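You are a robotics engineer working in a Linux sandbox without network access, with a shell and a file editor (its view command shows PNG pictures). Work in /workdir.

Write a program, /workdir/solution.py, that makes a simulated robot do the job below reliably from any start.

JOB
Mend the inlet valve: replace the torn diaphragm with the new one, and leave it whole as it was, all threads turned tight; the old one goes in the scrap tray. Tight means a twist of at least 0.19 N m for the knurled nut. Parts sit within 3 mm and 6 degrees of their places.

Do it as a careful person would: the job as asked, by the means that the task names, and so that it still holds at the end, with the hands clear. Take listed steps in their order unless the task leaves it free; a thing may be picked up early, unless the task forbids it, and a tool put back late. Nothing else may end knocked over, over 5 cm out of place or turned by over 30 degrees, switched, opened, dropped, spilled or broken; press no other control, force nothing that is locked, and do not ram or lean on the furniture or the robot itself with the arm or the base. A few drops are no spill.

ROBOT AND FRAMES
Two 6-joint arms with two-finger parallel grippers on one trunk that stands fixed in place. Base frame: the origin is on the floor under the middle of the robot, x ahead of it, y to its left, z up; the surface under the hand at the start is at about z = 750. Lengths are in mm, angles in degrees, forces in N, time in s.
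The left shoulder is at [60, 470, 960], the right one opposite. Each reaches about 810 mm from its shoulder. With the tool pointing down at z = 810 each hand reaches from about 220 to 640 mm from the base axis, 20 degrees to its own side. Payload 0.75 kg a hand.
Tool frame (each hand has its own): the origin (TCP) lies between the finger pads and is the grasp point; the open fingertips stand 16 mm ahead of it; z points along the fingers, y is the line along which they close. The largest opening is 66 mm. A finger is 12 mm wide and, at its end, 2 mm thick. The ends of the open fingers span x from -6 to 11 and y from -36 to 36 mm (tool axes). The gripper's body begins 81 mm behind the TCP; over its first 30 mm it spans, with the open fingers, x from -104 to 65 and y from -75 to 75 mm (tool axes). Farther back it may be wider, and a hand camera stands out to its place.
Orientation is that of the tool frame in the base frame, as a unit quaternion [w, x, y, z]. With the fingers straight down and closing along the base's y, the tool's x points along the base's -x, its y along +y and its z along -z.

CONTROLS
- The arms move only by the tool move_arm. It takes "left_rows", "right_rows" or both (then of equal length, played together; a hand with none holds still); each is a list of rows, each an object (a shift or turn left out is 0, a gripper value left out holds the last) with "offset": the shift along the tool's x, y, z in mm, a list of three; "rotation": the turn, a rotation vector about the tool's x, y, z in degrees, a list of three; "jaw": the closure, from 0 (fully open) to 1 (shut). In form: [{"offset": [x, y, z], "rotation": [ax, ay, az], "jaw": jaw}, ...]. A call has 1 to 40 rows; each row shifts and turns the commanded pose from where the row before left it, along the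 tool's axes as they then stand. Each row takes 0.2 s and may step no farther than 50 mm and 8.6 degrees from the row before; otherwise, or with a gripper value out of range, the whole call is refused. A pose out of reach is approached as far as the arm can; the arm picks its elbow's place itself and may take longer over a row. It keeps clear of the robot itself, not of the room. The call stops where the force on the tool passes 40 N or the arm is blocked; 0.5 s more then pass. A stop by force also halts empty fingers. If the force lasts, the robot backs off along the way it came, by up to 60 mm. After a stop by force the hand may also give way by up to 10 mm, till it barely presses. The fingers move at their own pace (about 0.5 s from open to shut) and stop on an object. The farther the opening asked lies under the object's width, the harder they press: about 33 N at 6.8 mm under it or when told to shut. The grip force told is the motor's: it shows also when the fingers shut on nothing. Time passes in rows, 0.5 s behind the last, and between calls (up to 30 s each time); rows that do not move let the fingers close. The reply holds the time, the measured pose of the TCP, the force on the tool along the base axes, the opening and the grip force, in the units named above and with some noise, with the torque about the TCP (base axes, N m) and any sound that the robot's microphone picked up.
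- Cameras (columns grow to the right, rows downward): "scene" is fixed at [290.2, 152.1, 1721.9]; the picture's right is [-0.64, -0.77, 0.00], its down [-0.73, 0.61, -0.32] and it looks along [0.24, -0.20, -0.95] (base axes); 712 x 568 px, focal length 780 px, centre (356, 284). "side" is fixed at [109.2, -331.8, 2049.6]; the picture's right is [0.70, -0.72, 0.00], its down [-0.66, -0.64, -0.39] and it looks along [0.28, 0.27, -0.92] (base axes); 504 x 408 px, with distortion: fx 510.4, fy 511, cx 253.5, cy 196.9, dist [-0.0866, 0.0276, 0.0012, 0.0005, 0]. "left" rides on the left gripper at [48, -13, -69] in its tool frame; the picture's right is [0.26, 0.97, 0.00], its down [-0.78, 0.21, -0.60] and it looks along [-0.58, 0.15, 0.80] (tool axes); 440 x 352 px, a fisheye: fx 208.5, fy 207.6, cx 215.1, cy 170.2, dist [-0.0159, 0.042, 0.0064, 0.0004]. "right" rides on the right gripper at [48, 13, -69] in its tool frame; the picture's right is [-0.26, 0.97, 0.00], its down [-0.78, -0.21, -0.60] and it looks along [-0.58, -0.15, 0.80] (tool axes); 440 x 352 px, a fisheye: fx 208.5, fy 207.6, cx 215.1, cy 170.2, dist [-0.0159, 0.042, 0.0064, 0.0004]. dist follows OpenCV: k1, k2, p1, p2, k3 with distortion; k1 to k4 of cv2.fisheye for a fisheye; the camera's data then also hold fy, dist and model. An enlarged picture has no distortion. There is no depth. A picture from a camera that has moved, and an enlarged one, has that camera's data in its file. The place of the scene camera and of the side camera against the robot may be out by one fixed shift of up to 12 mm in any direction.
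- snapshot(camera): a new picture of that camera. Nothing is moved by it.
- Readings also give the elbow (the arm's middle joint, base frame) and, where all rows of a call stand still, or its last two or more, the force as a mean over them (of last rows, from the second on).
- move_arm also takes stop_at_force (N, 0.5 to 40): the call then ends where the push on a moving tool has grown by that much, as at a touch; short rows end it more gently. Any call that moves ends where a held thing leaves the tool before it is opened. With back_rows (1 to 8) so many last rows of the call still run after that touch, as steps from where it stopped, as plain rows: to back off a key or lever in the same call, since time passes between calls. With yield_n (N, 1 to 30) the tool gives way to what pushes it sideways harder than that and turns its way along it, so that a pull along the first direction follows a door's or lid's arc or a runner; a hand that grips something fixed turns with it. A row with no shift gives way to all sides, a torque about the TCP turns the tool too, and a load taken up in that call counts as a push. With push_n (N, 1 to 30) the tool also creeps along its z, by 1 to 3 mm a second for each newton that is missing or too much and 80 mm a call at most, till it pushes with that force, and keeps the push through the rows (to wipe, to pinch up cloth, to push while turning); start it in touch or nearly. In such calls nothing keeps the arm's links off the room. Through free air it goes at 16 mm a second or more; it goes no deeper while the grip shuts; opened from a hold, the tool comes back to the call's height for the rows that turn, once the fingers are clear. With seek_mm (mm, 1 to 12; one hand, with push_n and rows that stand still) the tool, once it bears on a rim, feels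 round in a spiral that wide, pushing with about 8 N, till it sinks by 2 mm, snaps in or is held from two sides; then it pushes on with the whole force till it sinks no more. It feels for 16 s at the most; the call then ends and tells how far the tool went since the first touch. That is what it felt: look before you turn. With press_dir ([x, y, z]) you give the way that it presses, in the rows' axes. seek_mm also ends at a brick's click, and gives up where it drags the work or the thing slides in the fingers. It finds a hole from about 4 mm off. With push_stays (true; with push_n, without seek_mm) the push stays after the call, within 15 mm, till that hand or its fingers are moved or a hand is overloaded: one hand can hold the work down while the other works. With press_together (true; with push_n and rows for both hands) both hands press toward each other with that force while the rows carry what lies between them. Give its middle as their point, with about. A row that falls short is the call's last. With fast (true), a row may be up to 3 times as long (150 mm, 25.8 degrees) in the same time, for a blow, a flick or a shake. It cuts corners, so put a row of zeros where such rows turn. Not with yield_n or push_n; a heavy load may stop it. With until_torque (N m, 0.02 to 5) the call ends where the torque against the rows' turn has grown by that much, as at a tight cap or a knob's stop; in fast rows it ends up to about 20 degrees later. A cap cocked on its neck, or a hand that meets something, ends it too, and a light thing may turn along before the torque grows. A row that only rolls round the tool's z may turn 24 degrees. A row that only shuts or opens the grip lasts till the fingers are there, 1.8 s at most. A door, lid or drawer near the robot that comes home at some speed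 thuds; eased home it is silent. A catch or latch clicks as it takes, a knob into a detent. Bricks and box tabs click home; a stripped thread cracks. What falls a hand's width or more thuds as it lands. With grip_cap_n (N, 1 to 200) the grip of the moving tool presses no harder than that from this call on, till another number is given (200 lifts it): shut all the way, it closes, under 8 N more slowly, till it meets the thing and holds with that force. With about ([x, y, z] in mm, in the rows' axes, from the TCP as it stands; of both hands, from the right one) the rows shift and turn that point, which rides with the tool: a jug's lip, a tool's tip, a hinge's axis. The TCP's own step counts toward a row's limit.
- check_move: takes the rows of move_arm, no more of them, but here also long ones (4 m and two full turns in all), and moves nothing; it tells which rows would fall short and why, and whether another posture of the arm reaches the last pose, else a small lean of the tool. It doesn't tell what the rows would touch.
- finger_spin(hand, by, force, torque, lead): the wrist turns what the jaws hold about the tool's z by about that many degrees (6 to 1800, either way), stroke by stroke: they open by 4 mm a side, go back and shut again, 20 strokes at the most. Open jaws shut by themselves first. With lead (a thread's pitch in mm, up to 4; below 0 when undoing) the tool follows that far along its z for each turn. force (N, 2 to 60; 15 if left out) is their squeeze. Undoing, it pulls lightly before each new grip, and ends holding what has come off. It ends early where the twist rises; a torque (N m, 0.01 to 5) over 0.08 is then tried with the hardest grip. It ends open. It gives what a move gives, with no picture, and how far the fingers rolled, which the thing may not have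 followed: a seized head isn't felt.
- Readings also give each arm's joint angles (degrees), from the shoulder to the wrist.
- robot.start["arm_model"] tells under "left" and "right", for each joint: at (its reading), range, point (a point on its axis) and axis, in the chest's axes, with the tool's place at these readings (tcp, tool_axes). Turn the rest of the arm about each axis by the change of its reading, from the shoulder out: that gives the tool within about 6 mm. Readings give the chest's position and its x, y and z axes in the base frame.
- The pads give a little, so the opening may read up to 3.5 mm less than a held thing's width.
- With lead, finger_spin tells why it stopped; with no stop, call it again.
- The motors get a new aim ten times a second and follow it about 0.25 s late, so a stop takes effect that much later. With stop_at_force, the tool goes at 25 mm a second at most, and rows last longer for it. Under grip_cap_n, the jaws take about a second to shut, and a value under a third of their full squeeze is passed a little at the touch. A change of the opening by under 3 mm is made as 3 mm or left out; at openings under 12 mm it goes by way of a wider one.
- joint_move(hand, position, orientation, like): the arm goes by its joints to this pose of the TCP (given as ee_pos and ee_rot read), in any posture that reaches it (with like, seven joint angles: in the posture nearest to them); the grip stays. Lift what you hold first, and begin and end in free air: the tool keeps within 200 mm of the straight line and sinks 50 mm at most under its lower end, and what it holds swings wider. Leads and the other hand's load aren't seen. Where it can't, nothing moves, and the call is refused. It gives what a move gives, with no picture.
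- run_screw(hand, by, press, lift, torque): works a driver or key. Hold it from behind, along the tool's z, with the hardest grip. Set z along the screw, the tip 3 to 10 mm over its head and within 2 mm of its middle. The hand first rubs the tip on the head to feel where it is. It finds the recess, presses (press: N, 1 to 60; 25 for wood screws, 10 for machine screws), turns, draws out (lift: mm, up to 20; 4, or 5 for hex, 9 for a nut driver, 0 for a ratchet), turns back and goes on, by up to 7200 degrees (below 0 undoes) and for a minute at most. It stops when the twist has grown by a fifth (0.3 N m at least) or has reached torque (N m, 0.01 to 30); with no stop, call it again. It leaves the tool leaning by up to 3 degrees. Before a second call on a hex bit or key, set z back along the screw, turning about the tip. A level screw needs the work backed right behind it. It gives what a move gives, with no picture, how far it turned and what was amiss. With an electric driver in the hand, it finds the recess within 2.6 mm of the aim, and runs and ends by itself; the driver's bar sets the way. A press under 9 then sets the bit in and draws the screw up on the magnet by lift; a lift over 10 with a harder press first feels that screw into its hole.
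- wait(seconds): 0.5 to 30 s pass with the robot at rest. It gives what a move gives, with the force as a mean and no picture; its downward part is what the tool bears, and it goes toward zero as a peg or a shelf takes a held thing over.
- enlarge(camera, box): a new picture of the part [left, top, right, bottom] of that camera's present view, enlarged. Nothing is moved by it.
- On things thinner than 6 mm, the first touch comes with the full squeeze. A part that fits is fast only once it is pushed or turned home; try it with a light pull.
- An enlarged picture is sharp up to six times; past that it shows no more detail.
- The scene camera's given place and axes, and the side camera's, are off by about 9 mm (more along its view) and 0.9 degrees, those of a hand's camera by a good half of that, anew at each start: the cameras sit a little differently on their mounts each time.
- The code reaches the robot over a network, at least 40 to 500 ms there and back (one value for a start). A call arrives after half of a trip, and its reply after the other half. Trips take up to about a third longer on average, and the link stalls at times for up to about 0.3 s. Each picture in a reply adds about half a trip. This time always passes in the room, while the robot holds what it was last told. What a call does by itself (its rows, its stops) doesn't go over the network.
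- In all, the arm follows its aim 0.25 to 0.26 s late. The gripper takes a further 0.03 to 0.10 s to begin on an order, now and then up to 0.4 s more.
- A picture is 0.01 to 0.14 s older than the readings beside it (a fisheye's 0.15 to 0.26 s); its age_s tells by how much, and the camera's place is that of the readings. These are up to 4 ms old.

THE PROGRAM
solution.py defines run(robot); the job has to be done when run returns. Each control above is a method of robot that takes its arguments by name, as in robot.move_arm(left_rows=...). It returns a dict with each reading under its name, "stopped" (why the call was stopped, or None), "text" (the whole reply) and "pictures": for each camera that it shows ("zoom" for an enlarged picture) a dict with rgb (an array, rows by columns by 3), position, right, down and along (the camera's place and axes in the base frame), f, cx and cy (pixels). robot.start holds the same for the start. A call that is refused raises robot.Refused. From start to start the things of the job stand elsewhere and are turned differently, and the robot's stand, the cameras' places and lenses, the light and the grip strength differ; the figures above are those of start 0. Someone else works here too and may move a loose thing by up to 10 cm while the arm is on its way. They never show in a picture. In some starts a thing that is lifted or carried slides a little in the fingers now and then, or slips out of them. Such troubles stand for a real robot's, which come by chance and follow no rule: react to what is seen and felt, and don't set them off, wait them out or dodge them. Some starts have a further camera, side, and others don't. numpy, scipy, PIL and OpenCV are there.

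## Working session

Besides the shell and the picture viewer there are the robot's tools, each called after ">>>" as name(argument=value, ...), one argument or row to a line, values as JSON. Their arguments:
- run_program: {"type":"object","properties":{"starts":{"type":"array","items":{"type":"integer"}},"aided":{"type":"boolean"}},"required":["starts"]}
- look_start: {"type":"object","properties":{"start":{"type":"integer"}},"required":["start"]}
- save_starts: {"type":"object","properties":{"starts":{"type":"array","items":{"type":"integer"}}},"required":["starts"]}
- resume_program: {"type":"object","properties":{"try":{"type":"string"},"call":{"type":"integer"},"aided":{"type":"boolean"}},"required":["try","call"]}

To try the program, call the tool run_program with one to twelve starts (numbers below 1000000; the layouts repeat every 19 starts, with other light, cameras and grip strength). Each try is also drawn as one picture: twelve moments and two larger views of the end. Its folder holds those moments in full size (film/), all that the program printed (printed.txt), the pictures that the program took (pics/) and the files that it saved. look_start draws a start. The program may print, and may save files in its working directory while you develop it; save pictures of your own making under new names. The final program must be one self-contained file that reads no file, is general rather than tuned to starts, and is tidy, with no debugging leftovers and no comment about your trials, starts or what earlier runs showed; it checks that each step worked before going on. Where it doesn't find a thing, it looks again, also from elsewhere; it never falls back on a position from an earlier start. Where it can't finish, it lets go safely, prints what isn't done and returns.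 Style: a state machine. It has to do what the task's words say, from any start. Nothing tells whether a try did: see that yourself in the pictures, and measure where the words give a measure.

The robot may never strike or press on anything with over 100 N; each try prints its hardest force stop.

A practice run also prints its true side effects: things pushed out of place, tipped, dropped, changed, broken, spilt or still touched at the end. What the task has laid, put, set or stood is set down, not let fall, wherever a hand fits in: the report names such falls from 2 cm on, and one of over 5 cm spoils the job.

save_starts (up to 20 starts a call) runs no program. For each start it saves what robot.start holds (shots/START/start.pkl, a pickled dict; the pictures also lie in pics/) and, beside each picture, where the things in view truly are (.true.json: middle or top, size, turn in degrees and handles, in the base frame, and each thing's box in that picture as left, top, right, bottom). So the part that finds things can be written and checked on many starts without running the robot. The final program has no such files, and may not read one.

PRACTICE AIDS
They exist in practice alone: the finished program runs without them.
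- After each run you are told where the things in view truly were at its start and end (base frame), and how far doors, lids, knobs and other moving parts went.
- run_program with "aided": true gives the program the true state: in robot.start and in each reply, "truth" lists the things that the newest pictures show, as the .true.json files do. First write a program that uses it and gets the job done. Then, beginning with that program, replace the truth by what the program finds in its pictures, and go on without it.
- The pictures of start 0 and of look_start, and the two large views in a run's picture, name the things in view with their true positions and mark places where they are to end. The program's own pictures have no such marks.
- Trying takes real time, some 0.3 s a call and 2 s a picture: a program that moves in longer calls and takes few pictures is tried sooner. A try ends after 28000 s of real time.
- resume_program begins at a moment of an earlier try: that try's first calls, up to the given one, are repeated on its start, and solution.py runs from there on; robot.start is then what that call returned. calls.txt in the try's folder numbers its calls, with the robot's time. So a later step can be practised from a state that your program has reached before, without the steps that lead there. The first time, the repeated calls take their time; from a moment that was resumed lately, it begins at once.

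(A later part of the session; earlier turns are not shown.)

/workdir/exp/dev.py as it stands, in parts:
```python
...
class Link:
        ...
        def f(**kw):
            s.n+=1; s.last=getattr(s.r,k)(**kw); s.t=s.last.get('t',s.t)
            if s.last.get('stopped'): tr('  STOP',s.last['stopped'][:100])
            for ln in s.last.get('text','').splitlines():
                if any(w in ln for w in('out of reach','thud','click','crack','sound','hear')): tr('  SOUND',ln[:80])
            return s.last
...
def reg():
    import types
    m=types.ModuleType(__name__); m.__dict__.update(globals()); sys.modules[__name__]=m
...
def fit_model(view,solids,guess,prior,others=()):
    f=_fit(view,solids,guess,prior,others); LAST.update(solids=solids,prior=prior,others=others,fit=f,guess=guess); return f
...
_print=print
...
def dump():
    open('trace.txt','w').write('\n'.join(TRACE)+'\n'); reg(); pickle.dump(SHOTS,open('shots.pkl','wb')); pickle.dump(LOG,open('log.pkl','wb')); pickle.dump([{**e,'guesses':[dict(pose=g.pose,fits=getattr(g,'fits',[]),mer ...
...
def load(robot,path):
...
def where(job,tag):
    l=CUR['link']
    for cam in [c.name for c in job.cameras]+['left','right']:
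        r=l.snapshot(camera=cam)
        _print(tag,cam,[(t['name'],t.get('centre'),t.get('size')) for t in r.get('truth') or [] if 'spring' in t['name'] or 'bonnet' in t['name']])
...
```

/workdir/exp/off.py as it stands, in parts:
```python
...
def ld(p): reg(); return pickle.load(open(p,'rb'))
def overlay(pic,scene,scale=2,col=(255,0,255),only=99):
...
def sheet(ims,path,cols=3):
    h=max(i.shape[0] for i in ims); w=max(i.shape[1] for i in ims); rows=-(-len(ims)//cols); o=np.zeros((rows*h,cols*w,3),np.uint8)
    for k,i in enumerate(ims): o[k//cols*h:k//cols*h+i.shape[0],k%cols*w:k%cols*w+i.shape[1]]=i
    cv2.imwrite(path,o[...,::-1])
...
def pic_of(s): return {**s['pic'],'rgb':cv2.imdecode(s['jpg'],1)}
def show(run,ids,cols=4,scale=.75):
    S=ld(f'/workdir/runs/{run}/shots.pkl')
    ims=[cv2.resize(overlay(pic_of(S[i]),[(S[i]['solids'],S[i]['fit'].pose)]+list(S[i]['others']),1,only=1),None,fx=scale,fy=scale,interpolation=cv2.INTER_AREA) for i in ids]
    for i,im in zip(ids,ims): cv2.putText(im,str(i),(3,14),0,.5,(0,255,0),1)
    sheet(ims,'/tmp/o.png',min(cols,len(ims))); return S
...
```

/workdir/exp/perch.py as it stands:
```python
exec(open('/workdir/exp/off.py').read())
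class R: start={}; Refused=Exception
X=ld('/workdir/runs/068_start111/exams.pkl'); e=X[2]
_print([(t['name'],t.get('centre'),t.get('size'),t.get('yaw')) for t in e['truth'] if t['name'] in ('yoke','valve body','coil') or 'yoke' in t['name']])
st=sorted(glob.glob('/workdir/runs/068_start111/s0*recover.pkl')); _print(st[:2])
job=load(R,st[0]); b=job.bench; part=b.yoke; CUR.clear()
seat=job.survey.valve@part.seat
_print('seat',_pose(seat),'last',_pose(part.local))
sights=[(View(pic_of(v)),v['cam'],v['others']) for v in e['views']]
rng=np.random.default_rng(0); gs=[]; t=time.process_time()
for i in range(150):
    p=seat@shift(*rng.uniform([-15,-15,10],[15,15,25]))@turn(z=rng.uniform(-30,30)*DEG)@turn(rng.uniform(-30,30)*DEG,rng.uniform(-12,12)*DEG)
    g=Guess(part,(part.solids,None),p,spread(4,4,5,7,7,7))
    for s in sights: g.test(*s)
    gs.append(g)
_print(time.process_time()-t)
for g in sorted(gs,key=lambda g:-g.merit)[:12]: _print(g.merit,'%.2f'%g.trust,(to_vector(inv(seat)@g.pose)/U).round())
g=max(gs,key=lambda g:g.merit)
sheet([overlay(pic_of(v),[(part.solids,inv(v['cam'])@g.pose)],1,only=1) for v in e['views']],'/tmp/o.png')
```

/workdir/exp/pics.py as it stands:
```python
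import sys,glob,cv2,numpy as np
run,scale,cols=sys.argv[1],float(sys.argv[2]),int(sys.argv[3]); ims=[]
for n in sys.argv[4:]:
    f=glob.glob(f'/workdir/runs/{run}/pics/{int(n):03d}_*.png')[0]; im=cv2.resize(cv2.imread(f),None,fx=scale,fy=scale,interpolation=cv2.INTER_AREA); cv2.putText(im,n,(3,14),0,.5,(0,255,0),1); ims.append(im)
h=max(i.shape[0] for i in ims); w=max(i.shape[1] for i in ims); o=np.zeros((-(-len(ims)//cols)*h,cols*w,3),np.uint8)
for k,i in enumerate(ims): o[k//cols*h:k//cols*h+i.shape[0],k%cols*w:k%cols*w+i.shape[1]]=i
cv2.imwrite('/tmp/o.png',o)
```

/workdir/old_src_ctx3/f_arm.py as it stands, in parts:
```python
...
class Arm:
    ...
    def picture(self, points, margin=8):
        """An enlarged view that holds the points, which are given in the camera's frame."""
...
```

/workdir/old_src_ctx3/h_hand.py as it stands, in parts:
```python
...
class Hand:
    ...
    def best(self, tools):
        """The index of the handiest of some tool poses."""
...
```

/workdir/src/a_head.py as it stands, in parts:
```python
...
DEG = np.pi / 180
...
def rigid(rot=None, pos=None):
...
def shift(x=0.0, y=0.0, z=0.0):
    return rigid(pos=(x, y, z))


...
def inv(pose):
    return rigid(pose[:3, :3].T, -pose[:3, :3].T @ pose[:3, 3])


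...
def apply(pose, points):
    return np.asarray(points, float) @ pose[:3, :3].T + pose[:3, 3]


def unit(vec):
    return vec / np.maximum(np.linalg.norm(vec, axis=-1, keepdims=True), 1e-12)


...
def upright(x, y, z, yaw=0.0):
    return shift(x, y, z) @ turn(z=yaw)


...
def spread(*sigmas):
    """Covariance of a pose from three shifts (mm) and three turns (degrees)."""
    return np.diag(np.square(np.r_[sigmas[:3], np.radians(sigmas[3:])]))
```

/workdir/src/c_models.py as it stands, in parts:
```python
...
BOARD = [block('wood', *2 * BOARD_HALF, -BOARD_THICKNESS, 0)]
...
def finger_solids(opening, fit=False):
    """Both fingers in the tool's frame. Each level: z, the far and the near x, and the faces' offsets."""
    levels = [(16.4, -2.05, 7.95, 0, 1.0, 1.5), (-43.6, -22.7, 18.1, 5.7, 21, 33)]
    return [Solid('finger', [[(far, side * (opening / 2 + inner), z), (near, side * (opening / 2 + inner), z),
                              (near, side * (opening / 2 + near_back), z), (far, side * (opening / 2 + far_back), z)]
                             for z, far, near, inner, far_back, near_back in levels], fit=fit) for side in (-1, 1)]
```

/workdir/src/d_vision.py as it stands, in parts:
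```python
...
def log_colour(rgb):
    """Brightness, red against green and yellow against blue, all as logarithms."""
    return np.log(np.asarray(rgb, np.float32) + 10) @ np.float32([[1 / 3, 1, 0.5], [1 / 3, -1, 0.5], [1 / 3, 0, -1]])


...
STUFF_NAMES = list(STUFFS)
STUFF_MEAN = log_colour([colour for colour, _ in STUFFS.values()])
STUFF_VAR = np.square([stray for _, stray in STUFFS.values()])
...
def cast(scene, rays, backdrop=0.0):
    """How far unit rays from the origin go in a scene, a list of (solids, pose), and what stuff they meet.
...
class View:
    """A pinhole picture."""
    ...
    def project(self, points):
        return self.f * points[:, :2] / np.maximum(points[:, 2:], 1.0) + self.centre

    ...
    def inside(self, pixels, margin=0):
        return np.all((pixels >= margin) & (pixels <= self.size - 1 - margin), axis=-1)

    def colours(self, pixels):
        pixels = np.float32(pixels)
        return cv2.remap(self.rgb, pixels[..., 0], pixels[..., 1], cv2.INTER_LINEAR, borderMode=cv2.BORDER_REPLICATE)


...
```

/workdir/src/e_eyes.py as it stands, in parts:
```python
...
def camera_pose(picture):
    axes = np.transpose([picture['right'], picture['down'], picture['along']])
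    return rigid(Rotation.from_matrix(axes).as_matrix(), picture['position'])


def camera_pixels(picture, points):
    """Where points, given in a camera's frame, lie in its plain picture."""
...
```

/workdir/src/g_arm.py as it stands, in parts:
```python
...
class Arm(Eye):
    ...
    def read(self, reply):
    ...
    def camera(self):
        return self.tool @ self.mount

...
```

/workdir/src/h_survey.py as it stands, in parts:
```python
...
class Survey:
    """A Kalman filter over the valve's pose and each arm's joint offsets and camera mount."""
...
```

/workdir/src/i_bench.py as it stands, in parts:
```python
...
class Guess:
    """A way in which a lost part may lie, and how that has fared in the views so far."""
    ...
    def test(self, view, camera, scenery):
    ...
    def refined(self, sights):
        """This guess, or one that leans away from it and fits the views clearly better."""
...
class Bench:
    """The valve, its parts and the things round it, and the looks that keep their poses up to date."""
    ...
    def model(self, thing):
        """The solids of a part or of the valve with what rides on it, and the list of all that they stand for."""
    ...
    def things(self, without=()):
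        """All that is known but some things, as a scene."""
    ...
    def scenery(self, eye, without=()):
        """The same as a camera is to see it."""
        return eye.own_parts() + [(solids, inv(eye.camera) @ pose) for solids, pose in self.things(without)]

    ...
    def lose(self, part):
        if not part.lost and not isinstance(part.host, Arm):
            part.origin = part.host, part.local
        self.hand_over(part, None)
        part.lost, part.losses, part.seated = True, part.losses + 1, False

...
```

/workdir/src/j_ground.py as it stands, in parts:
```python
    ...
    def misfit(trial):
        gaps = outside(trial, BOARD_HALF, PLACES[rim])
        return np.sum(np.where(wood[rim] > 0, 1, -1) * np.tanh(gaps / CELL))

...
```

View /workdir/runs/071_start173/film.png

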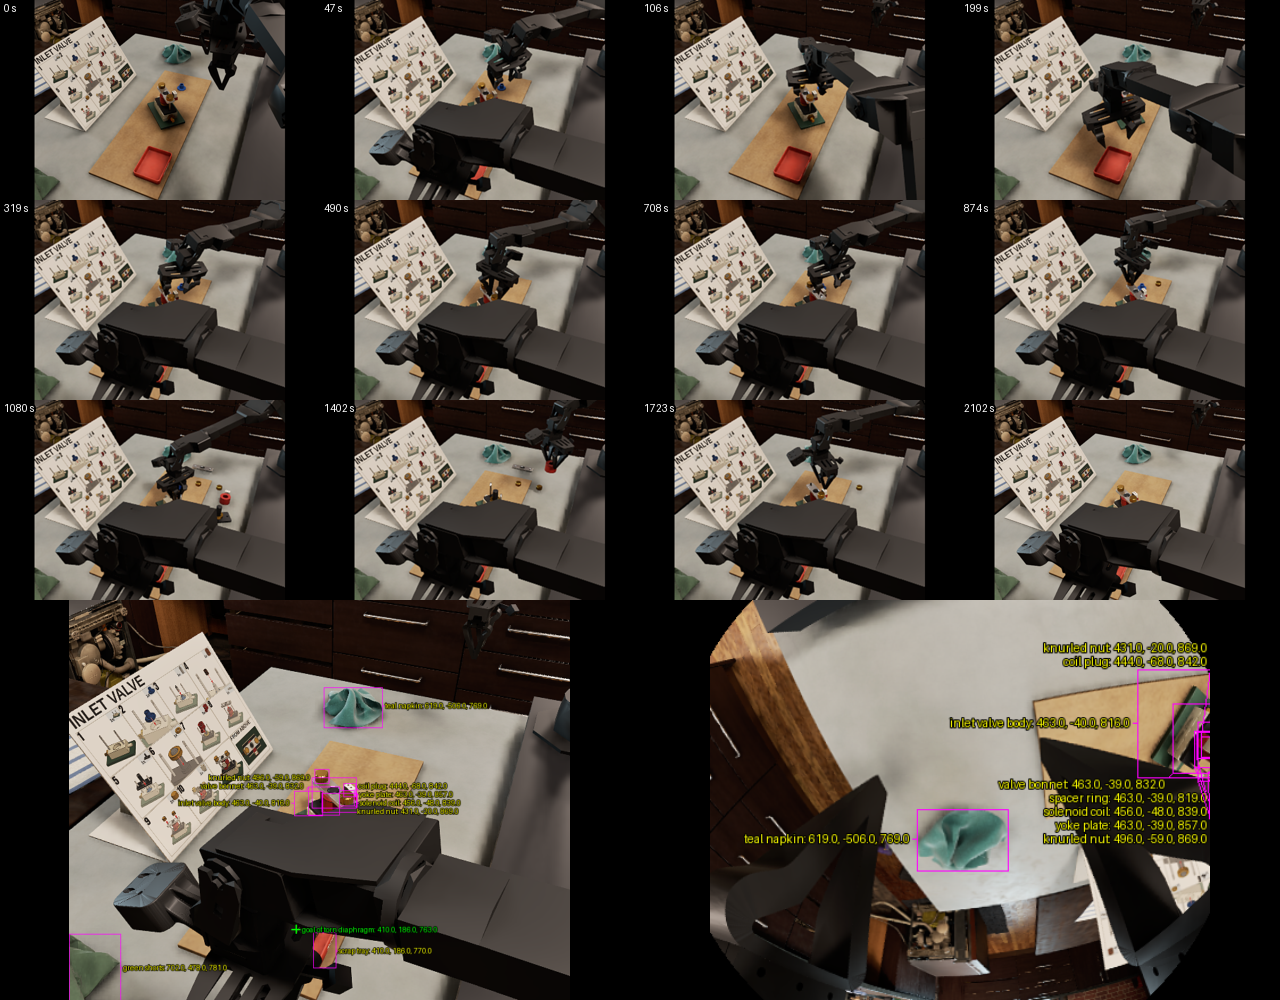

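```bash
cd /workdir && ls runs/071_start173/pics/*.png | sed 's/.*\///' | sort -n | tail -12 | tr '\n' ' '; N=$(ls runs/071_start173/pics/*.png | sed 's/.*\///' | sort -n | tail -9 | sed 's/_.*//' | sed 's/^0*//' | tr '\n' ' '); python3 exp/pics.py 071_start173 0.33 9 $N; cp /tmp/o.png /tmp/a.png; echo; ls runs/071_start170/pics/*.png | sed 's/.*\///' | sort -n | grep -v zoom | sed -n 8,30p | tr '\n' ' '
```

```text
1259_zoom.png 1276_zoom.png 1278_zoom.png 1284_zoom.png 1288_zoom.png 1290_zoom.png 1297_zoom.png 1304_zoom.png 1306_zoom.png 1308_zoom.png 1333_zoom.png 1337_zoom.png 
058_left.png 096_left.png 099_left.png 103_left.png 109_right.png 112_right.png 115_right.png 121_left.png 136_right.png 667_right.png 671_right.png 675_right.png 679_right.png 683_right.png 686_right.png 690_right.png 695_left.png 699_left.png 703_left.png 707_left.png 711_left.png 714_left.png 721_right.png 
```

View /tmp/a.png

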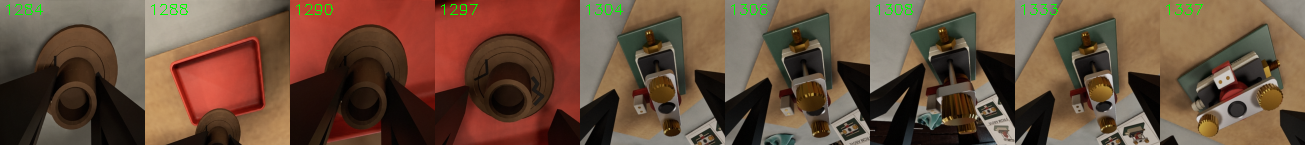

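```bash
cd /workdir && ls runs/071_start170/pics/*.png | sed 's/.*\///' | sort -n | awk -F_ '$1>640 && $1<700' | tr '\n' ' '; python3 - <<'EOF'
import cv2,numpy as np,glob
ims=[]
for n in (671,675,679):
    im=cv2.imread(glob.glob(f'/workdir/runs/071_start170/pics/{n}_*.png')[0]); ims.append(cv2.resize(im[130:290,100:300],None,fx=2.2,fy=2.2,interpolation=cv2.INTER_CUBIC))
cv2.imwrite('/tmp/b.png',np.hstack(ims))
EOF
python3 exp/pics.py 071_start170 0.75 4 $(ls runs/071_start170/pics/*zoom.png | sed 's/.*\///' | sort -n | awk -F_ '$1>640 && $1<670{print $1}' | tail -4 | tr '\n' ' '); python3 - <<'EOF'
import cv2,numpy as np
a,b=cv2.imread('/tmp/o.png'),cv2.imread('/tmp/b.png'); w=max(a.shape[1],b.shape[1])
cv2.imwrite('/tmp/o.png',np.vstack([np.pad(i,((0,0),(0,w-i.shape[1]),(0,0))) for i in (a,b)]))
EOF
```

```text
644_zoom.png 645_zoom.png 650_zoom.png 652_zoom.png 657_zoom.png 667_right.png 668_zoom.png 671_right.png 672_zoom.png 675_right.png 676_zoom.png 679_right.png 680_zoom.png 683_right.png 686_right.png 690_right.png 695_left.png 696_zoom.png 699_left.png 
```

View /tmp/o.png

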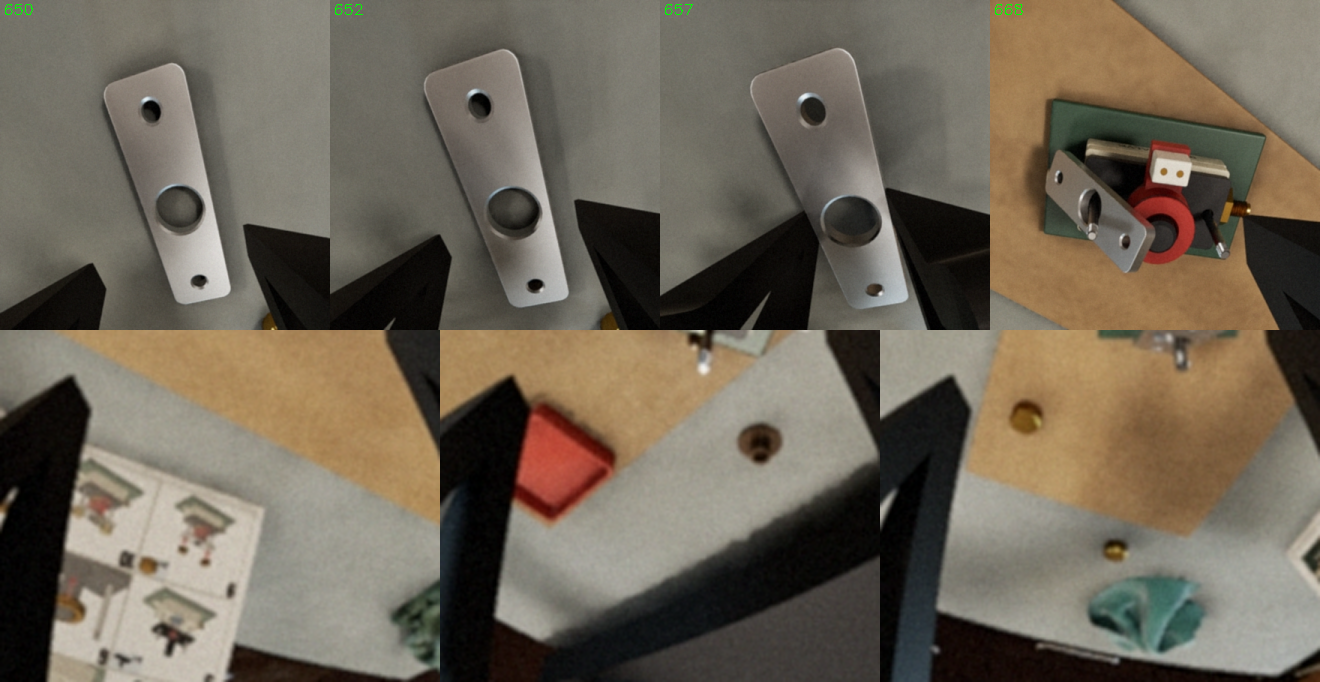

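```bash
cd /workdir && for d in runs/062_start154 runs/050_start1* runs/046_start116 runs/040_start2 runs/064_start* runs/062_start1*; do n=$(grep -c "force on the tool passed" $d/trace.txt); [ $n -gt 0 ] && echo $d $n; done; grep -n "DRAG\|shove\|dragged\|STOP" runs/062_start154/trace.txt | cut -c1-130 | head -60
```

```text
runs/062_start154 5
runs/050_start131 1
runs/046_start116 2
runs/040_start2 2
runs/064_start166 2
runs/062_start154 5
runs/062_start157 4
53: 119 DRAG [487. -46. 759.] [457. -71. 759.]
62: 135   shove [-9. -8.  2.] [456.6 -18.8 803. ] [ 6.  2. -4.] yaw 135.9
63: 136   shove [-11.  -9.   1.] [456.1 -18.9 803.1] [-1. -5. -4.] yaw 135.8
64: 137   shove [-13. -11.   0.] [455.3 -19.2 803.5] [-0. -7. -4.] yaw 135.8
65: 138   shove [-14. -12.  -0.] [453.3 -19.5 804.1] [ 2. -2. -3.] yaw 134.5
66: 139   shove [-15. -13.  -1.] [453.1 -19.9 804.1] [24. 26.  2.] yaw 134.5
67: 140   shove [-17. -15.   1.] [453.  -20.1 804.1] [27. 30. -0.] yaw 134.5
68: 141   STOP stopped in row 1 (right hand): the force on the tool passed its limit at 40 N (the readings are from
69: 141   shove [-18. -16.   2.] [453.1 -19.4 804.1] [ 5.  8. -0.] yaw 134.5
72: 146   dragged [ 3.  36.3  0.2 -0.  -0.   1.1]
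73: 146 DRAG [484. -46. 759.] [454. -66. 759.]
82: 159   shove [-10.  -7.   2.] [453.4 -20.2 802.8] [16. 15. -4.] yaw 136.6
83: 160   shove [-12.  -8.   1.] [453.1 -20.6 803. ] [27. 28. -4.] yaw 136.6
84: 161   shove [-14.  -9.   0.] [452.8 -21.  802.8] [28. 28. -4.] yaw 136.6
85: 162   shove [-16. -10.  -0.] [452.6 -20.6 803. ] [18. 23.  3.] yaw 136.7
86: 163   shove [-18. -12.   2.] [452.6 -20.7 803.1] [11. 14.  2.] yaw 136.7
87: 164   shove [-20. -13.   3.] [452.5 -20.8 803. ] [16. 21. -0.] yaw 136.7
88: 165   shove [-21. -15.   4.] [452.3 -21.  803.2] [20. 26.  0.] yaw 136.6
89: 166   shove [-23. -17.   5.] [452.2 -21.1 803.3] [20. 27.  0.] yaw 136.6
90: 167   shove [-24. -19.   6.] [452.1 -21.  803.5] [ 9. 10. -1.] yaw 136.6
91: 168   shove [-24. -19.   6.] [452.1 -21.  803.5] [ 9.  9. -3.] yaw 136.6
92: 169   shove [-24. -19.   6.] [451.9 -21.3 803.5] [22. 28. -2.] yaw 136.6
93: 170   shove [-24. -19.   6.] [451.8 -21.4 803.5] [22. 28. -1.] yaw 136.6
94: 171   shove [-24. -19.   6.] [451.8 -21.4 803.5] [21. 27. -2.] yaw 136.6
95: 172   shove [-24. -19.   6.] [451.7 -21.5 803.4] [17. 21. -2.] yaw 136.6
98: 177   dragged [ 8.  34.3  0.3 -0.  -0.   0.2]
99: 177 DRAG [483. -47. 760.] [458. -72. 760.]
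108: 195   shove [-9. -8.  2.] [451.9 -20.4 802.8] [22. 27. -5.] yaw 136.8
109: 196   shove [-10. -10.   1.] [451.9 -20.4 802.9] [12. 11. -5.] yaw 136.8
110: 197   shove [-12. -12.  -0.] [451.8 -20.2 803. ] [ 5.  1. -6.] yaw 136.8
111: 198   shove [-13. -13.  -2.] [449.9 -21.6 802.9] [-2. -8. -1.] yaw 135.7
112: 199   shove [-14. -14.  -2.] [447.8 -23.1 803.5] [-3. -8. -3.] yaw 135.2
113: 200   shove [-14. -15.  -2.] [447.6 -23.5 803.4] [24. 29. -1.] yaw 135.2
114: 201   shove [-16. -17.  -2.] [447.2 -24.  803.7] [25. 30. -1.] yaw 135.3
115: 202   STOP stopped in row 1 (right hand): the force on the tool passed its limit at 40 N (the readings are from
116: 202   shove [-17. -18.  -1.] [446.6 -23.8 803.7] [-13. -17.  -3.] yaw 135.8
119: 207   dragged [ 0.8 28.9  0.  -0.  -0.  -0.6]
127: 207 DRAG [478. -51. 760.] [458. -71. 760.]
136: 221   shove [-9. -8.  2.] [448.2 -23.7 802.6] [22. 25. -4.] yaw 137.3
137: 222   shove [-10. -10.   1.] [448.  -23.8 802.8] [10.  8. -7.] yaw 137.3
138: 223   shove [-12. -12.  -1.] [446.4 -24.5 802.6] [ 6.  4. -6.] yaw 136.7
139: 224   shove [-13. -13.  -2.] [446.  -24.8 802.6] [24. 28. -0.] yaw 136.5
140: 225   shove [-14. -14.  -2.] [445.6 -25.2 802.7] [ 8.  7. -4.] yaw 136.3
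141: 226   STOP stopped in row 1 (right hand): the force on the tool passed its limit at 40 N (the readings are from
142: 226   shove [-15. -16.  -3.] [445.5 -25.  802.6] [ 1.  2. -3.] yaw 136.4
145: 231   dragged [-1.5 24.3 -0.1  0.  -0.  -0.5]
146: 231 DRAG [474. -52. 760.] [454. -67. 760.]
155: 244   shove [-10.  -7.   2.] [443.9 -24.9 802.8] [ 0. -7. -9.] yaw 136.1
156: 245   shove [-12.  -9.  -1.] [443.4 -25.3 802.8] [20. 21. -3.] yaw 136.0
157: 246   shove [-13. -10.  -1.] [438.9 -25.2 802.9] [ -3. -11.  -5.] yaw 134.5
158: 247   shove [-12. -12.  -3.] [438.5 -25.7 802.8] [23. 29. -1.] yaw 134.4
159: 248   shove [-14. -13.  -2.] [438.5 -26.2 803.1] [20. 24. -2.] yaw 134.3
160: 249   shove [-16. -14.  -2.] [438.3 -26.5 803.2] [25. 30. -2.] yaw 134.3
161: 250   shove [-17. -16.  -2.] [438.2 -26.6 803.2] [26. 29. -1.] yaw 134.3
162: 251   STOP stopped in row 1 (right hand): the force on the tool passed its limit at 40 N (the readings are from
163: 251   shove [-19. -17.  -2.] [437.8 -27.2 802.8] [-2. -2. -0.] yaw 133.3
166: 256   dragged [ 1.5 16.9 -0.3  0.  -0.  -2.3]
167: 256 DRAG [467. -56. 760.] [457. -71. 760.]
176: 271   shove [ -7. -11.   2.] [492.2 -84.4 803.9] [15. 18. -6.] yaw -45.9
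177: 272   shove [ -8. -13.   0.] [491.5 -88.5 804.2] [-2.  3. -6.] yaw -44.9
```

```bash
cd /workdir; sed -n 1,62p src/b_solid.py; sed -n 108,144p src/e_eyes.py; cat runs/071_start170/pics/668_zoom.json | tr -d ' \n' | cut -c1-400
```

```text
# ---------------------------------------------------------------- convex solids

class Solid:
    """A convex body through rings of equally many corners, made of one stuff."""

    def __init__(self, stuff, rings, at=None, fit=True, creases=False):
        rings = np.array(rings, float)
        if at is not None:
            rings = apply(at, rings)
        self.stuff, self.fit, self.creases = stuff, fit, creases
        levels, n = rings.shape[:2]
        self.corners = rings.reshape(-1, 3)
        self.middle = self.corners.mean(0)
        self.radius = np.linalg.norm(self.corners - self.middle, axis=1).max()
        after = np.roll(rings, -1, axis=1)
        sides = np.cross(after[1:] - rings[:-1], rings[1:] - after[:-1]).reshape(-1, 3)
        ends = [np.cross(rings[k], after[k]).sum(0) for k in (0, -1)]
        normals = unit(np.vstack([sides, ends]))
        anchors = np.vstack([rings[:-1].reshape(-1, 3), rings[0, :1], rings[-1, :1]])
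        normals *= np.sign(np.sum(normals * (anchors - self.middle), axis=1))[:, None]
        self.normals, self.offsets = normals, np.sum(normals * anchors, axis=1)
        index = np.arange(levels * n).reshape(levels, n)
        side = index[:-1]
        below = np.vstack([np.full(n, side.size), side])
        above = np.vstack([side, np.full(n, side.size + 1)])
        self.edges = np.vstack([np.c_[index.ravel(), np.roll(index, -1, 1).ravel()],
                                np.c_[index[:-1].ravel(), index[1:].ravel()]])
        self.faces = np.vstack([np.c_[below.ravel(), above.ravel()],
                                np.c_[side.ravel(), np.roll(side, 1, 1).ravel()]])
        self.sharp = np.sum(normals[self.faces[:, 0]] * normals[self.faces[:, 1]], axis=1) < 0.5

    def moved(self, pose, fit=True):
        other = copy.copy(self)
        other.fit = self.fit and fit
        other.corners, other.middle = apply(pose, self.corners), apply(pose, self.middle)
        other.normals = self.normals @ pose[:3, :3].T
        other.offsets = self.offsets + other.normals @ pose[:3, 3]
        return other

    def outline(self, eye):
        """The edges that bound the body as seen from eye, and its creases if they are of use."""
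        front = (self.normals @ eye > self.offsets)[self.faces]
        shown = front[:, 0] != front[:, 1]
        if self.creases:
            shown |= front.all(1) & self.sharp
        return self.edges[shown]

    def hit(self, eye, rays):
        """How far along each unit ray the body is met; infinite where it is missed."""
        far = np.full(len(rays), np.inf)
        to_middle = self.middle - eye
        near = np.flatnonzero(to_middle @ to_middle - (rays @ to_middle) ** 2 < self.radius ** 2)
        if near.size:
            slope = rays[near] @ self.normals.T
            reach = (self.offsets - self.normals @ eye) / np.where(np.abs(slope) < 1e-9, 1e-9, slope)
            enter = np.where(slope < 0, reach, -np.inf).max(1)
            leave = np.where(slope >= 0, reach, np.inf).min(1)
            far[near] = np.where((enter < leave) & (enter > 0), enter, np.inf)
        return far


class Eye:
    """A camera that stays where it is."""

    def __init__(self, robot, name):
        picture = robot.start['pictures'][name]
        self.robot, self.name = robot, name
        self.lens = {key: value for key, value in picture.items() if key != 'rgb'}
        self.frame = np.array(picture['rgb'].shape[1::-1])
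        self.view = None

    @property
    def camera(self):
        return camera_pose(self.lens)

    def own_parts(self):
        """What the camera sees of its bearer, as entries of a scene."""
        return []

    def note_pose(self, picture):
        """A fixed camera learns nothing from the pose that a picture tells."""

    def snapshot(self):
        time.sleep(PICTURE_AGE)
        picture = self.robot.snapshot(camera=self.name)['pictures'][self.name]
        self.note_pose(picture)
        return Snapshot(picture, self.camera)

    def zoom(self, points, margin=8):
        """Take a new, enlarged view that holds some points of the room."""
        pixels = camera_pixels(self.lens, apply(inv(self.camera), points))
        low = np.clip(pixels.min(0) - margin, 0, self.frame - 40)
        high = np.clip(pixels.max(0) + margin, low + 40, self.frame)
        time.sleep(PICTURE_AGE)
        picture = self.robot.enlarge(camera=self.name, box=[int(v) for v in np.r_[low, high]])['pictures']['zoom']
        self.note_pose(picture)
        self.view = View(picture)
{"position":[353.2,-151.4,1111.6],"right":[-0.5488,0.836,-0.0012],"down":[0.6771,0.4453,0.5859],"along":[0.4904,0.3208,-0.8103],"f":597.7,"cx":162.2,"cy":456.0,"age_s":0.173}
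```

```bash
cd /workdir && cat > exp/perchdata.py <<'EOF'
exec(open('/workdir/exp/off.py').read())
import json
class R: start={}; Refused=Exception
cases={}
def pin(snap,target,f=500,n=400):
    eye=snap.camera[:3,3]; z=unit(target-eye); x=unit(np.cross([0,1,0],z)); cam=rigid(np.c_[x,np.cross(z,x),z],eye)
    u,v=np.meshgrid(np.arange(n)-n/2+.5,np.arange(n)-n/2+.5); P=apply(inv(snap.camera)@cam,np.dstack([u,v,np.full(u.shape,f)]))
    px=np.float32(camera_pixels(snap.picture,P)); return dict(rgb=cv2.remap(snap.picture['rgb'],px[...,0],px[...,1],cv2.INTER_CUBIC),f=f,cx=n/2,cy=n/2),cam
def scen(b,cam,hand=None,true=None):
    s=[(so,inv(cam)@p) for so,p in b.things()]
    return s+[(finger_solids(66),inv(cam)@(cam if true is None else true)@inv(hand.mount))]
def state(run,call,name):
    job=load(R,f'/workdir/runs/{run}/s{call:04d}_recover.pkl'); b=job.bench; p=getattr(b,name); b.lose(p); CUR.clear(); return job,b,p
job,b,p=state('068_start111',384,'yoke'); e=ld('/workdir/runs/068_start111/exams.pkl')[2]
cases['111']=('yoke',job.survey.valve,[(pic_of(v),v['cam'],v['others']) for v in e['views']])
job111=job
for run,call,name,ov in (('068_start106',465,'bonnet',483),('068_start108',540,'spring',587)):
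    job,b,p=state(run,call,name)
    for q in b.parts:
        if isinstance(q.host,Arm): b.lose(q)
    v=job.survey.valve; out=[]
    for s in ld(f'/workdir/runs/{run}/overview{ov}.pkl'):
        pic,cam=pin(s,apply(v,[0,0,50])); out.append((pic,cam,scen(b,cam,job.active.arm,s.camera)))
    cases[run[-3:]]=(name,v,out)
# 170 from plain pictures
b=job111.bench; b.old.host=None; b.old.local=shift(0,900,0); v=upright(424,-67,759,-66*DEG); job111.survey.valve=v; out=[]
for q in b.nuts+[b.new,b.tray]: q.local=shift(0,900,0)
b.board=upright(461,-24,759,-90*DEG)
for n in (668,672,676,680):
    d=json.load(open(f'/workdir/runs/071_start170/pics/{n}_zoom.json')); d['rgb']=cv2.imread(f'/workdir/runs/071_start170/pics/{n}_zoom.png')[...,::-1].copy()
    cam=camera_pose(d); vw=View(d); sol=b.model(job111.survey)[0]; best=None
    for dx,dy in itertools.product((-20,0,20),repeat=2):
        g=inv(cam)@shift(dx,dy)@v; f=fit_model(vw,sol,g,spread(8,8,6,3,3,4),[(BOARD,g)]); f=fit_model(vw,sol,f.pose,spread(3,3,4,2,2,2),[(BOARD,f.pose)])
        if best is None or f.count>best.count: best=f
    cam=v@inv(best.pose); _print(n,best.count,round(best.share,2),cam[:3,3].round())
    if best.share>.55: out.append((d,cam,scen(b,cam,job111.worker.arm)))
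cases['170']=('yoke',v,out)
reg(); pickle.dump(cases,open('/workdir/exp/perch.pkl','wb'))
sheet([cv2.resize(s[0]['rgb'],None,fx=.42,fy=.42,interpolation=cv2.INTER_AREA) for c in cases.values() for s in c[2]],'/tmp/o.png',7)
EOF
python3 -W ignore exp/perchdata.py; cat runs/068_start100/printed.txt | cut -c1-100| head -12; ls runs/068_start100/overview*
```

```text
668 311 0.81 [ 352. -148. 1106.]
672 191 0.74 [ 378. -120. 1051.]
676 265 0.74 [ 474. -118. 1049.]
680 413 0.84 [ 382.  -16. 1049.]
DRILL plunger [ 444. -132.  913.] @413
move_plunger: something has slipped out of the right hand @413
The plunger shows nowhere; it will be felt for where it came from. @572
move_plunger: the grip on the plunger is 0.0 mm wide @583
The spring shows nowhere; it will be felt for where it came from. @794
move_plunger: no hand gets at the plunger @798
The spring shows nowhere; it will be felt for where it came from. @1005
move_plunger: no hand gets at the plunger @1008
The spring shows nowhere; it will be felt for where it came from. @1206
move_plunger: no hand gets at the plunger @1209
move_plunger: no hand gets at the plunger @1380
move_plunger: no hand gets at the plunger @1410
runs/068_start100/overview1024.pkl
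runs/068_start100/overview1055.pkl
runs/068_start100/overview1150.pkl
runs/068_start100/overview1225.pkl
runs/068_start100/overview1257.pkl
runs/068_start100/overview1353.pkl
runs/068_start100/overview1396.pkl
runs/068_start100/overview1426.pkl
runs/068_start100/overview429.pkl
runs/068_start100/overview525.pkl
runs/068_start100/overview610.pkl
runs/068_start100/overview639.pkl
runs/068_start100/overview736.pkl
runs/068_start100/overview814.pkl
runs/068_start100/overview847.pkl
runs/068_start100/overview90.pkl
runs/068_start100/overview946.pkl
```

View /tmp/o.png

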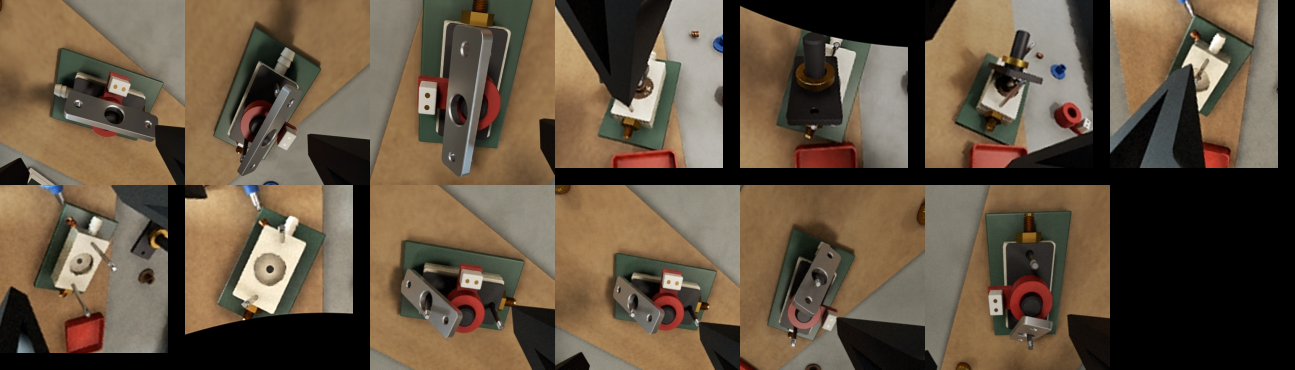

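```bash
cd /workdir && cat > src/e_perch.py <<'EOF'


# ---------------------------------------------------------------- searching for a model in any pose at all

class Stain:
    """Where a view shows something of one stuff rather than the known scenery."""

    def __init__(self, view, camera, scenery, stuff):
        self.view, self.camera, self.pitch = view, camera, 3
        pixels = np.dstack(np.meshgrid(*(np.arange(0, size, self.pitch) for size in view.size)))
        self.far, stuffs = (a.reshape(pixels.shape[:2]) for a in cast(scenery, view.rays(pixels.reshape(-1, 2))))
        tone = log_colour(view.colours(pixels))
        tint = np.median(tone - STUFF_MEAN[stuffs], axis=(0, 1))

        def odds(index, usual):
            variance = STUFF_VAR[index] + [0.1, 0, 0]   # anything may lie in shade
            return -3 * np.log1p(np.sum(np.square(tone - usual) / variance, axis=2) / 2) - np.log(variance).sum() / 2

        known = np.full(stuffs.shape, -np.inf)
        for index in np.unique(stuffs):
            usual = STUFF_MEAN[index] + tint
            alike = (stuffs == index) & (np.sum(np.square(tone - usual) / STUFF_VAR[index], axis=2) < 14)
            usual = np.median(tone[alike], axis=0) if alike.sum() > 30 else usual
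            near = cv2.dilate(np.uint8(stuffs == index), np.ones((3, 3)))
            known = np.maximum(known, np.where(near, odds(index, usual), -np.inf))
        index = STUFF_NAMES.index(stuff)
        self.gain = np.float32(np.clip(odds(index, STUFF_MEAN[index] + tint) - known, -2, 2))

    def scores(self, rots, places, shadows, blur):
        """How much of the stain, and how little else, a model covers in each of many poses."""
        ways, points, areas = shadows
        rays = places - self.camera[:3, 3]
        way = np.argmax(np.einsum('nij,ni->nj', rots, rays) @ ways.T, axis=1)
        seen = (points[way] @ rots.transpose(0, 2, 1) + rays[:, None]).reshape(-1, 3) @ self.camera[:3, :3]
        pixels = self.view.project(seen)
        cells = tuple(np.clip(pixels / self.pitch + 0.5, 0, np.array(self.far.shape[::-1]) - 1).astype(int).T[::-1])
        shown = self.view.inside(pixels) & (np.linalg.norm(seen, axis=1) < self.far[cells] + 3)
        gain = np.where(shown, cv2.GaussianBlur(self.gain, (0, 0), blur)[cells], -0.1)
        return areas[way] * gain.reshape(len(way), -1).mean(1)


def shadows_of(part, rng):
    """For many lines of sight on a part: their ways, points about its middle that fill its outline, and that outline's area."""
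    shadows = []
    for axes in Rotation.random(200, rng).as_matrix():
        rays = unit(np.c_[rng.uniform(-part.size, part.size, (900, 2)), np.full(900, 250)] @ axes)
        far = cast([(part.solids, shift(*250 * axes[2] - part.middle))], rays)[0]
        hit = np.isfinite(far)
        shadows.append((axes[2], np.resize(rays[hit] * far[hit, None], (50, 3)) - 250 * axes[2], hit.mean()))
    return [np.array(column) for column in zip(*shadows)]


def tumbled_poses(part, sights, place, reach, count=8):
    """The poses within reach of a place, turned any way, in which a part best accounts for what some views show."""
    rng = np.random.default_rng(0)
    stains, shadows = [Stain(*sight, part.solids[0].stuff) for sight in sights], shadows_of(part, rng)
    rots, places = Rotation.random(30000, rng).as_matrix(), place + reach * rng.uniform(-1, 1, (30000, 3))
    for step, brood, keep in ((1, 1, 500), (0.7, 16, 300), (0.5, 16, 200), (0.35, 16, 120), (0.25, 16, 80), (0.15, 16, 60), (0, 16, 60)):
        scores = sum(stain.scores(rots, places, shadows, 0.7 + 2 * step) for stain in stains).reshape(-1, brood)
        best = (brood * np.arange(len(scores)) + scores.argmax(1))[np.argsort(-scores.max(1))[:keep]]
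        poses = [rigid(rots[n], places[n]) @ shift(*-part.middle) for n in best]
        jitter = step * rng.standard_normal((16 * keep, 6)) * (np.arange(16 * keep) % 16 > 0)[:, None]
        rots = Rotation.from_rotvec(0.35 * jitter[:, 3:]).as_matrix() @ np.repeat(rots[best], 16, axis=0)
        places = np.repeat(places[best], 16, axis=0) + 8 * jitter[:, :3]
    return poses
EOF
cat > exp/perch.py <<'EOF'
exec(open('/workdir/exp/off.py').read())
cases=ld('/workdir/exp/perch.pkl'); ims=[]
for key,(name,valve,views) in cases.items():
    part=getattr(Bench(Survey([])),name); sights=[(View(p),c,o) for p,c,o in views][-3:]; t=time.process_time()
    poses=tumbled_poses(part,sights,apply(valve,[0,0,70]),np.array([90,90,70])); t1=time.process_time()-t; gs=[]
    for p in poses[:30]:
        g=Guess(part,(part.solids,None),p,spread(4,4,5,7,7,7))
        for s in sights: g.test(*s)
        gs.append(g)
    g=max(gs,key=lambda g:g.merit); r=g.refined(sights)
    _print(key,'%.1fs'%t1,[x.merit for x in gs],'| best',r.merit,'%.2f'%r.trust,apply(inv(valve)@r.pose,part.middle).round(),(inv(valve)@r.pose)[2,:3].round(2),'first',apply(inv(valve)@poses[0],part.middle).round())
    for (p,c,o),s in list(zip(views[-3:],sights))[1:]:
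        st=Stain(*s,part.solids[0].stuff); a=overlay(p,[(part.solids,inv(c)@r.pose)],1,only=1)
        ims+=[cv2.resize(a,(165,165),interpolation=cv2.INTER_AREA),cv2.resize(np.dstack([np.uint8(128+63*st.gain)]*3),(165,165))]
sheet(ims,'/tmp/o.png',8)
EOF
python3 -W ignore exp/perch.py
```

```text
111 1.1s [0, 0, 6, 6, -39, -5, -24, -82, -15, -24, -31, -44, 3, -53, -10, 4, 0, 0, 0, 0, 0, 0, 0, 0, 0, 0, 0, 0, 0, 0] | best 6 0.36 [  7. -11.  47.] [-0.97 -0.21  0.13] first [ 11. -13.  55.]
106 0.9s [-81, -98, -114, -61, -70, -118, -198, -119, -64, -101, -145, -106, -113, -140, -136, -63, -86, -99, -52, -97, -144, -161, -85, -94, -104, -72, -135, -156, -163, -96] | best -52 0.00 [43.  7. 56.] [ 0.31  0.21 -0.93] first [48. 20.  7.]
108 1.0s [-6, 0, -4, -11, -13, -21, -13, 0, -17, -23, 0, 0, 0, 0, 0, 0, 0, 0, 0, 0, 0, 0, 0, 0, 0, 0, 0, 0, -16, 0] | best 0 0.00 [53. 35. 10.] [ 0.25 -0.2  -0.95] first [52. 33. 14.]
170 0.9s [-20, 7, -12, -14, -13, -10, -18, -5, -62, 8, -6, -23, -3, 0, 0, 0, 0, 0, 0, 1, 0, -21, 0, 2, 0, 6, 0, 8, -59, -5] | best 8 0.00 [ 58.   1. -25.] [-0.96 -0.16 -0.24] first [ 3. -1. 63.]
```

View /tmp/o.png

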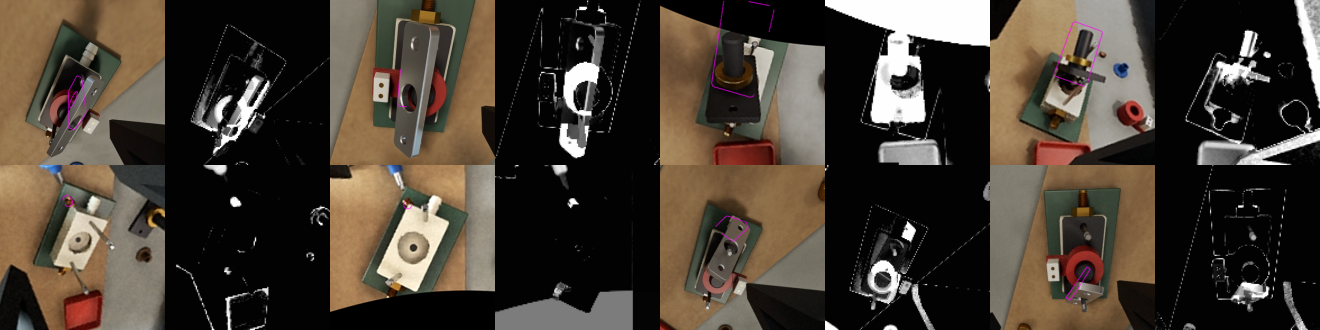

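```bash
cd /workdir && python3 - <<'EOF'
import re
s=open('src/e_perch.py').read()
a=s.index("        def odds(index, usual):"); b=s.index("    def scores(")
s=s[:a]+'''        def misfit(usual, variance):
            return np.sqrt(np.sum(np.square(tone - usual) / (variance + [0.1, 0, 0]), axis=2))   # anything may lie in shade

        known = np.full(stuffs.shape, 3.5)
        for index in np.unique(stuffs):
            alike = (stuffs == index) & (misfit(STUFF_MEAN[index] + tint, STUFF_VAR[index]) < 3.5)
            usual = np.median(tone[alike], axis=0) if alike.sum() > 30 else STUFF_MEAN[index] + tint
            near = cv2.dilate(np.uint8(stuffs == index), np.ones((3, 3)))
            known = np.minimum(known, np.where(near, misfit(usual, STUFF_VAR[index] / 2), np.inf))
        index = STUFF_NAMES.index(stuff)
        self.gain = np.float32(np.clip(known - misfit(STUFF_MEAN[index] + tint, STUFF_VAR[index]), -1.5, 1.5))

'''+s[b:]
s=s.replace("[cells], -0.1)","[cells], -0.4)")
open('src/e_perch.py','w').write(s)
EOF
python3 -W ignore exp/perch.py
```

```text
111 1.0s [413, 356, 20, -26, -185, -5, -38, 66, -33, -54, -112, 404, -19, -86, 189, -32, -157, -9, -33, 51, 4, 54, 242, -32, -59, -122, -75, -203, -150, 51] | best 413 0.89 [ -1. -10. 110.] [ 0.01 -0.83  0.55] first [  1.  -8. 106.]
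106 1.0s [-184, -142, -137, -176, -69, -103, -163, -147, -155, -160, -135, -71, -126, -129, -189, -27, -122, -113, -119, -123, -101, -103, -97, -134, -183, -129, -106, -156, -148, -103] | best -27 0.00 [71.  9. 47.] [-0.61  0.18  0.77] first [55.  2. 53.]
108 0.9s [1, -1, 4, -8, -5, -5, 16, 5, -6, 10, 12, -6, -3, -6, -12, 13, -8, 2, -3, 0, -2, -6, -10, -7, -4, -5, -7, -7, -7, -5] | best 16 0.00 [52. 33. 15.] [-0.15  0.23  0.96] first [51. 34. 17.]
170 1.0s [211, 175, 149, 210, 199, 173, 199, 197, 175, 123, 156, 24, 154, 177, 134, 211, 95, 22, 159, -32, 165, -34, 8, 181, 181, 14, 182, 29, 6, 15] | best 211 0.90 [39. -2. 76.] [0.8  0.01 0.59] first [40. -1. 71.]
```

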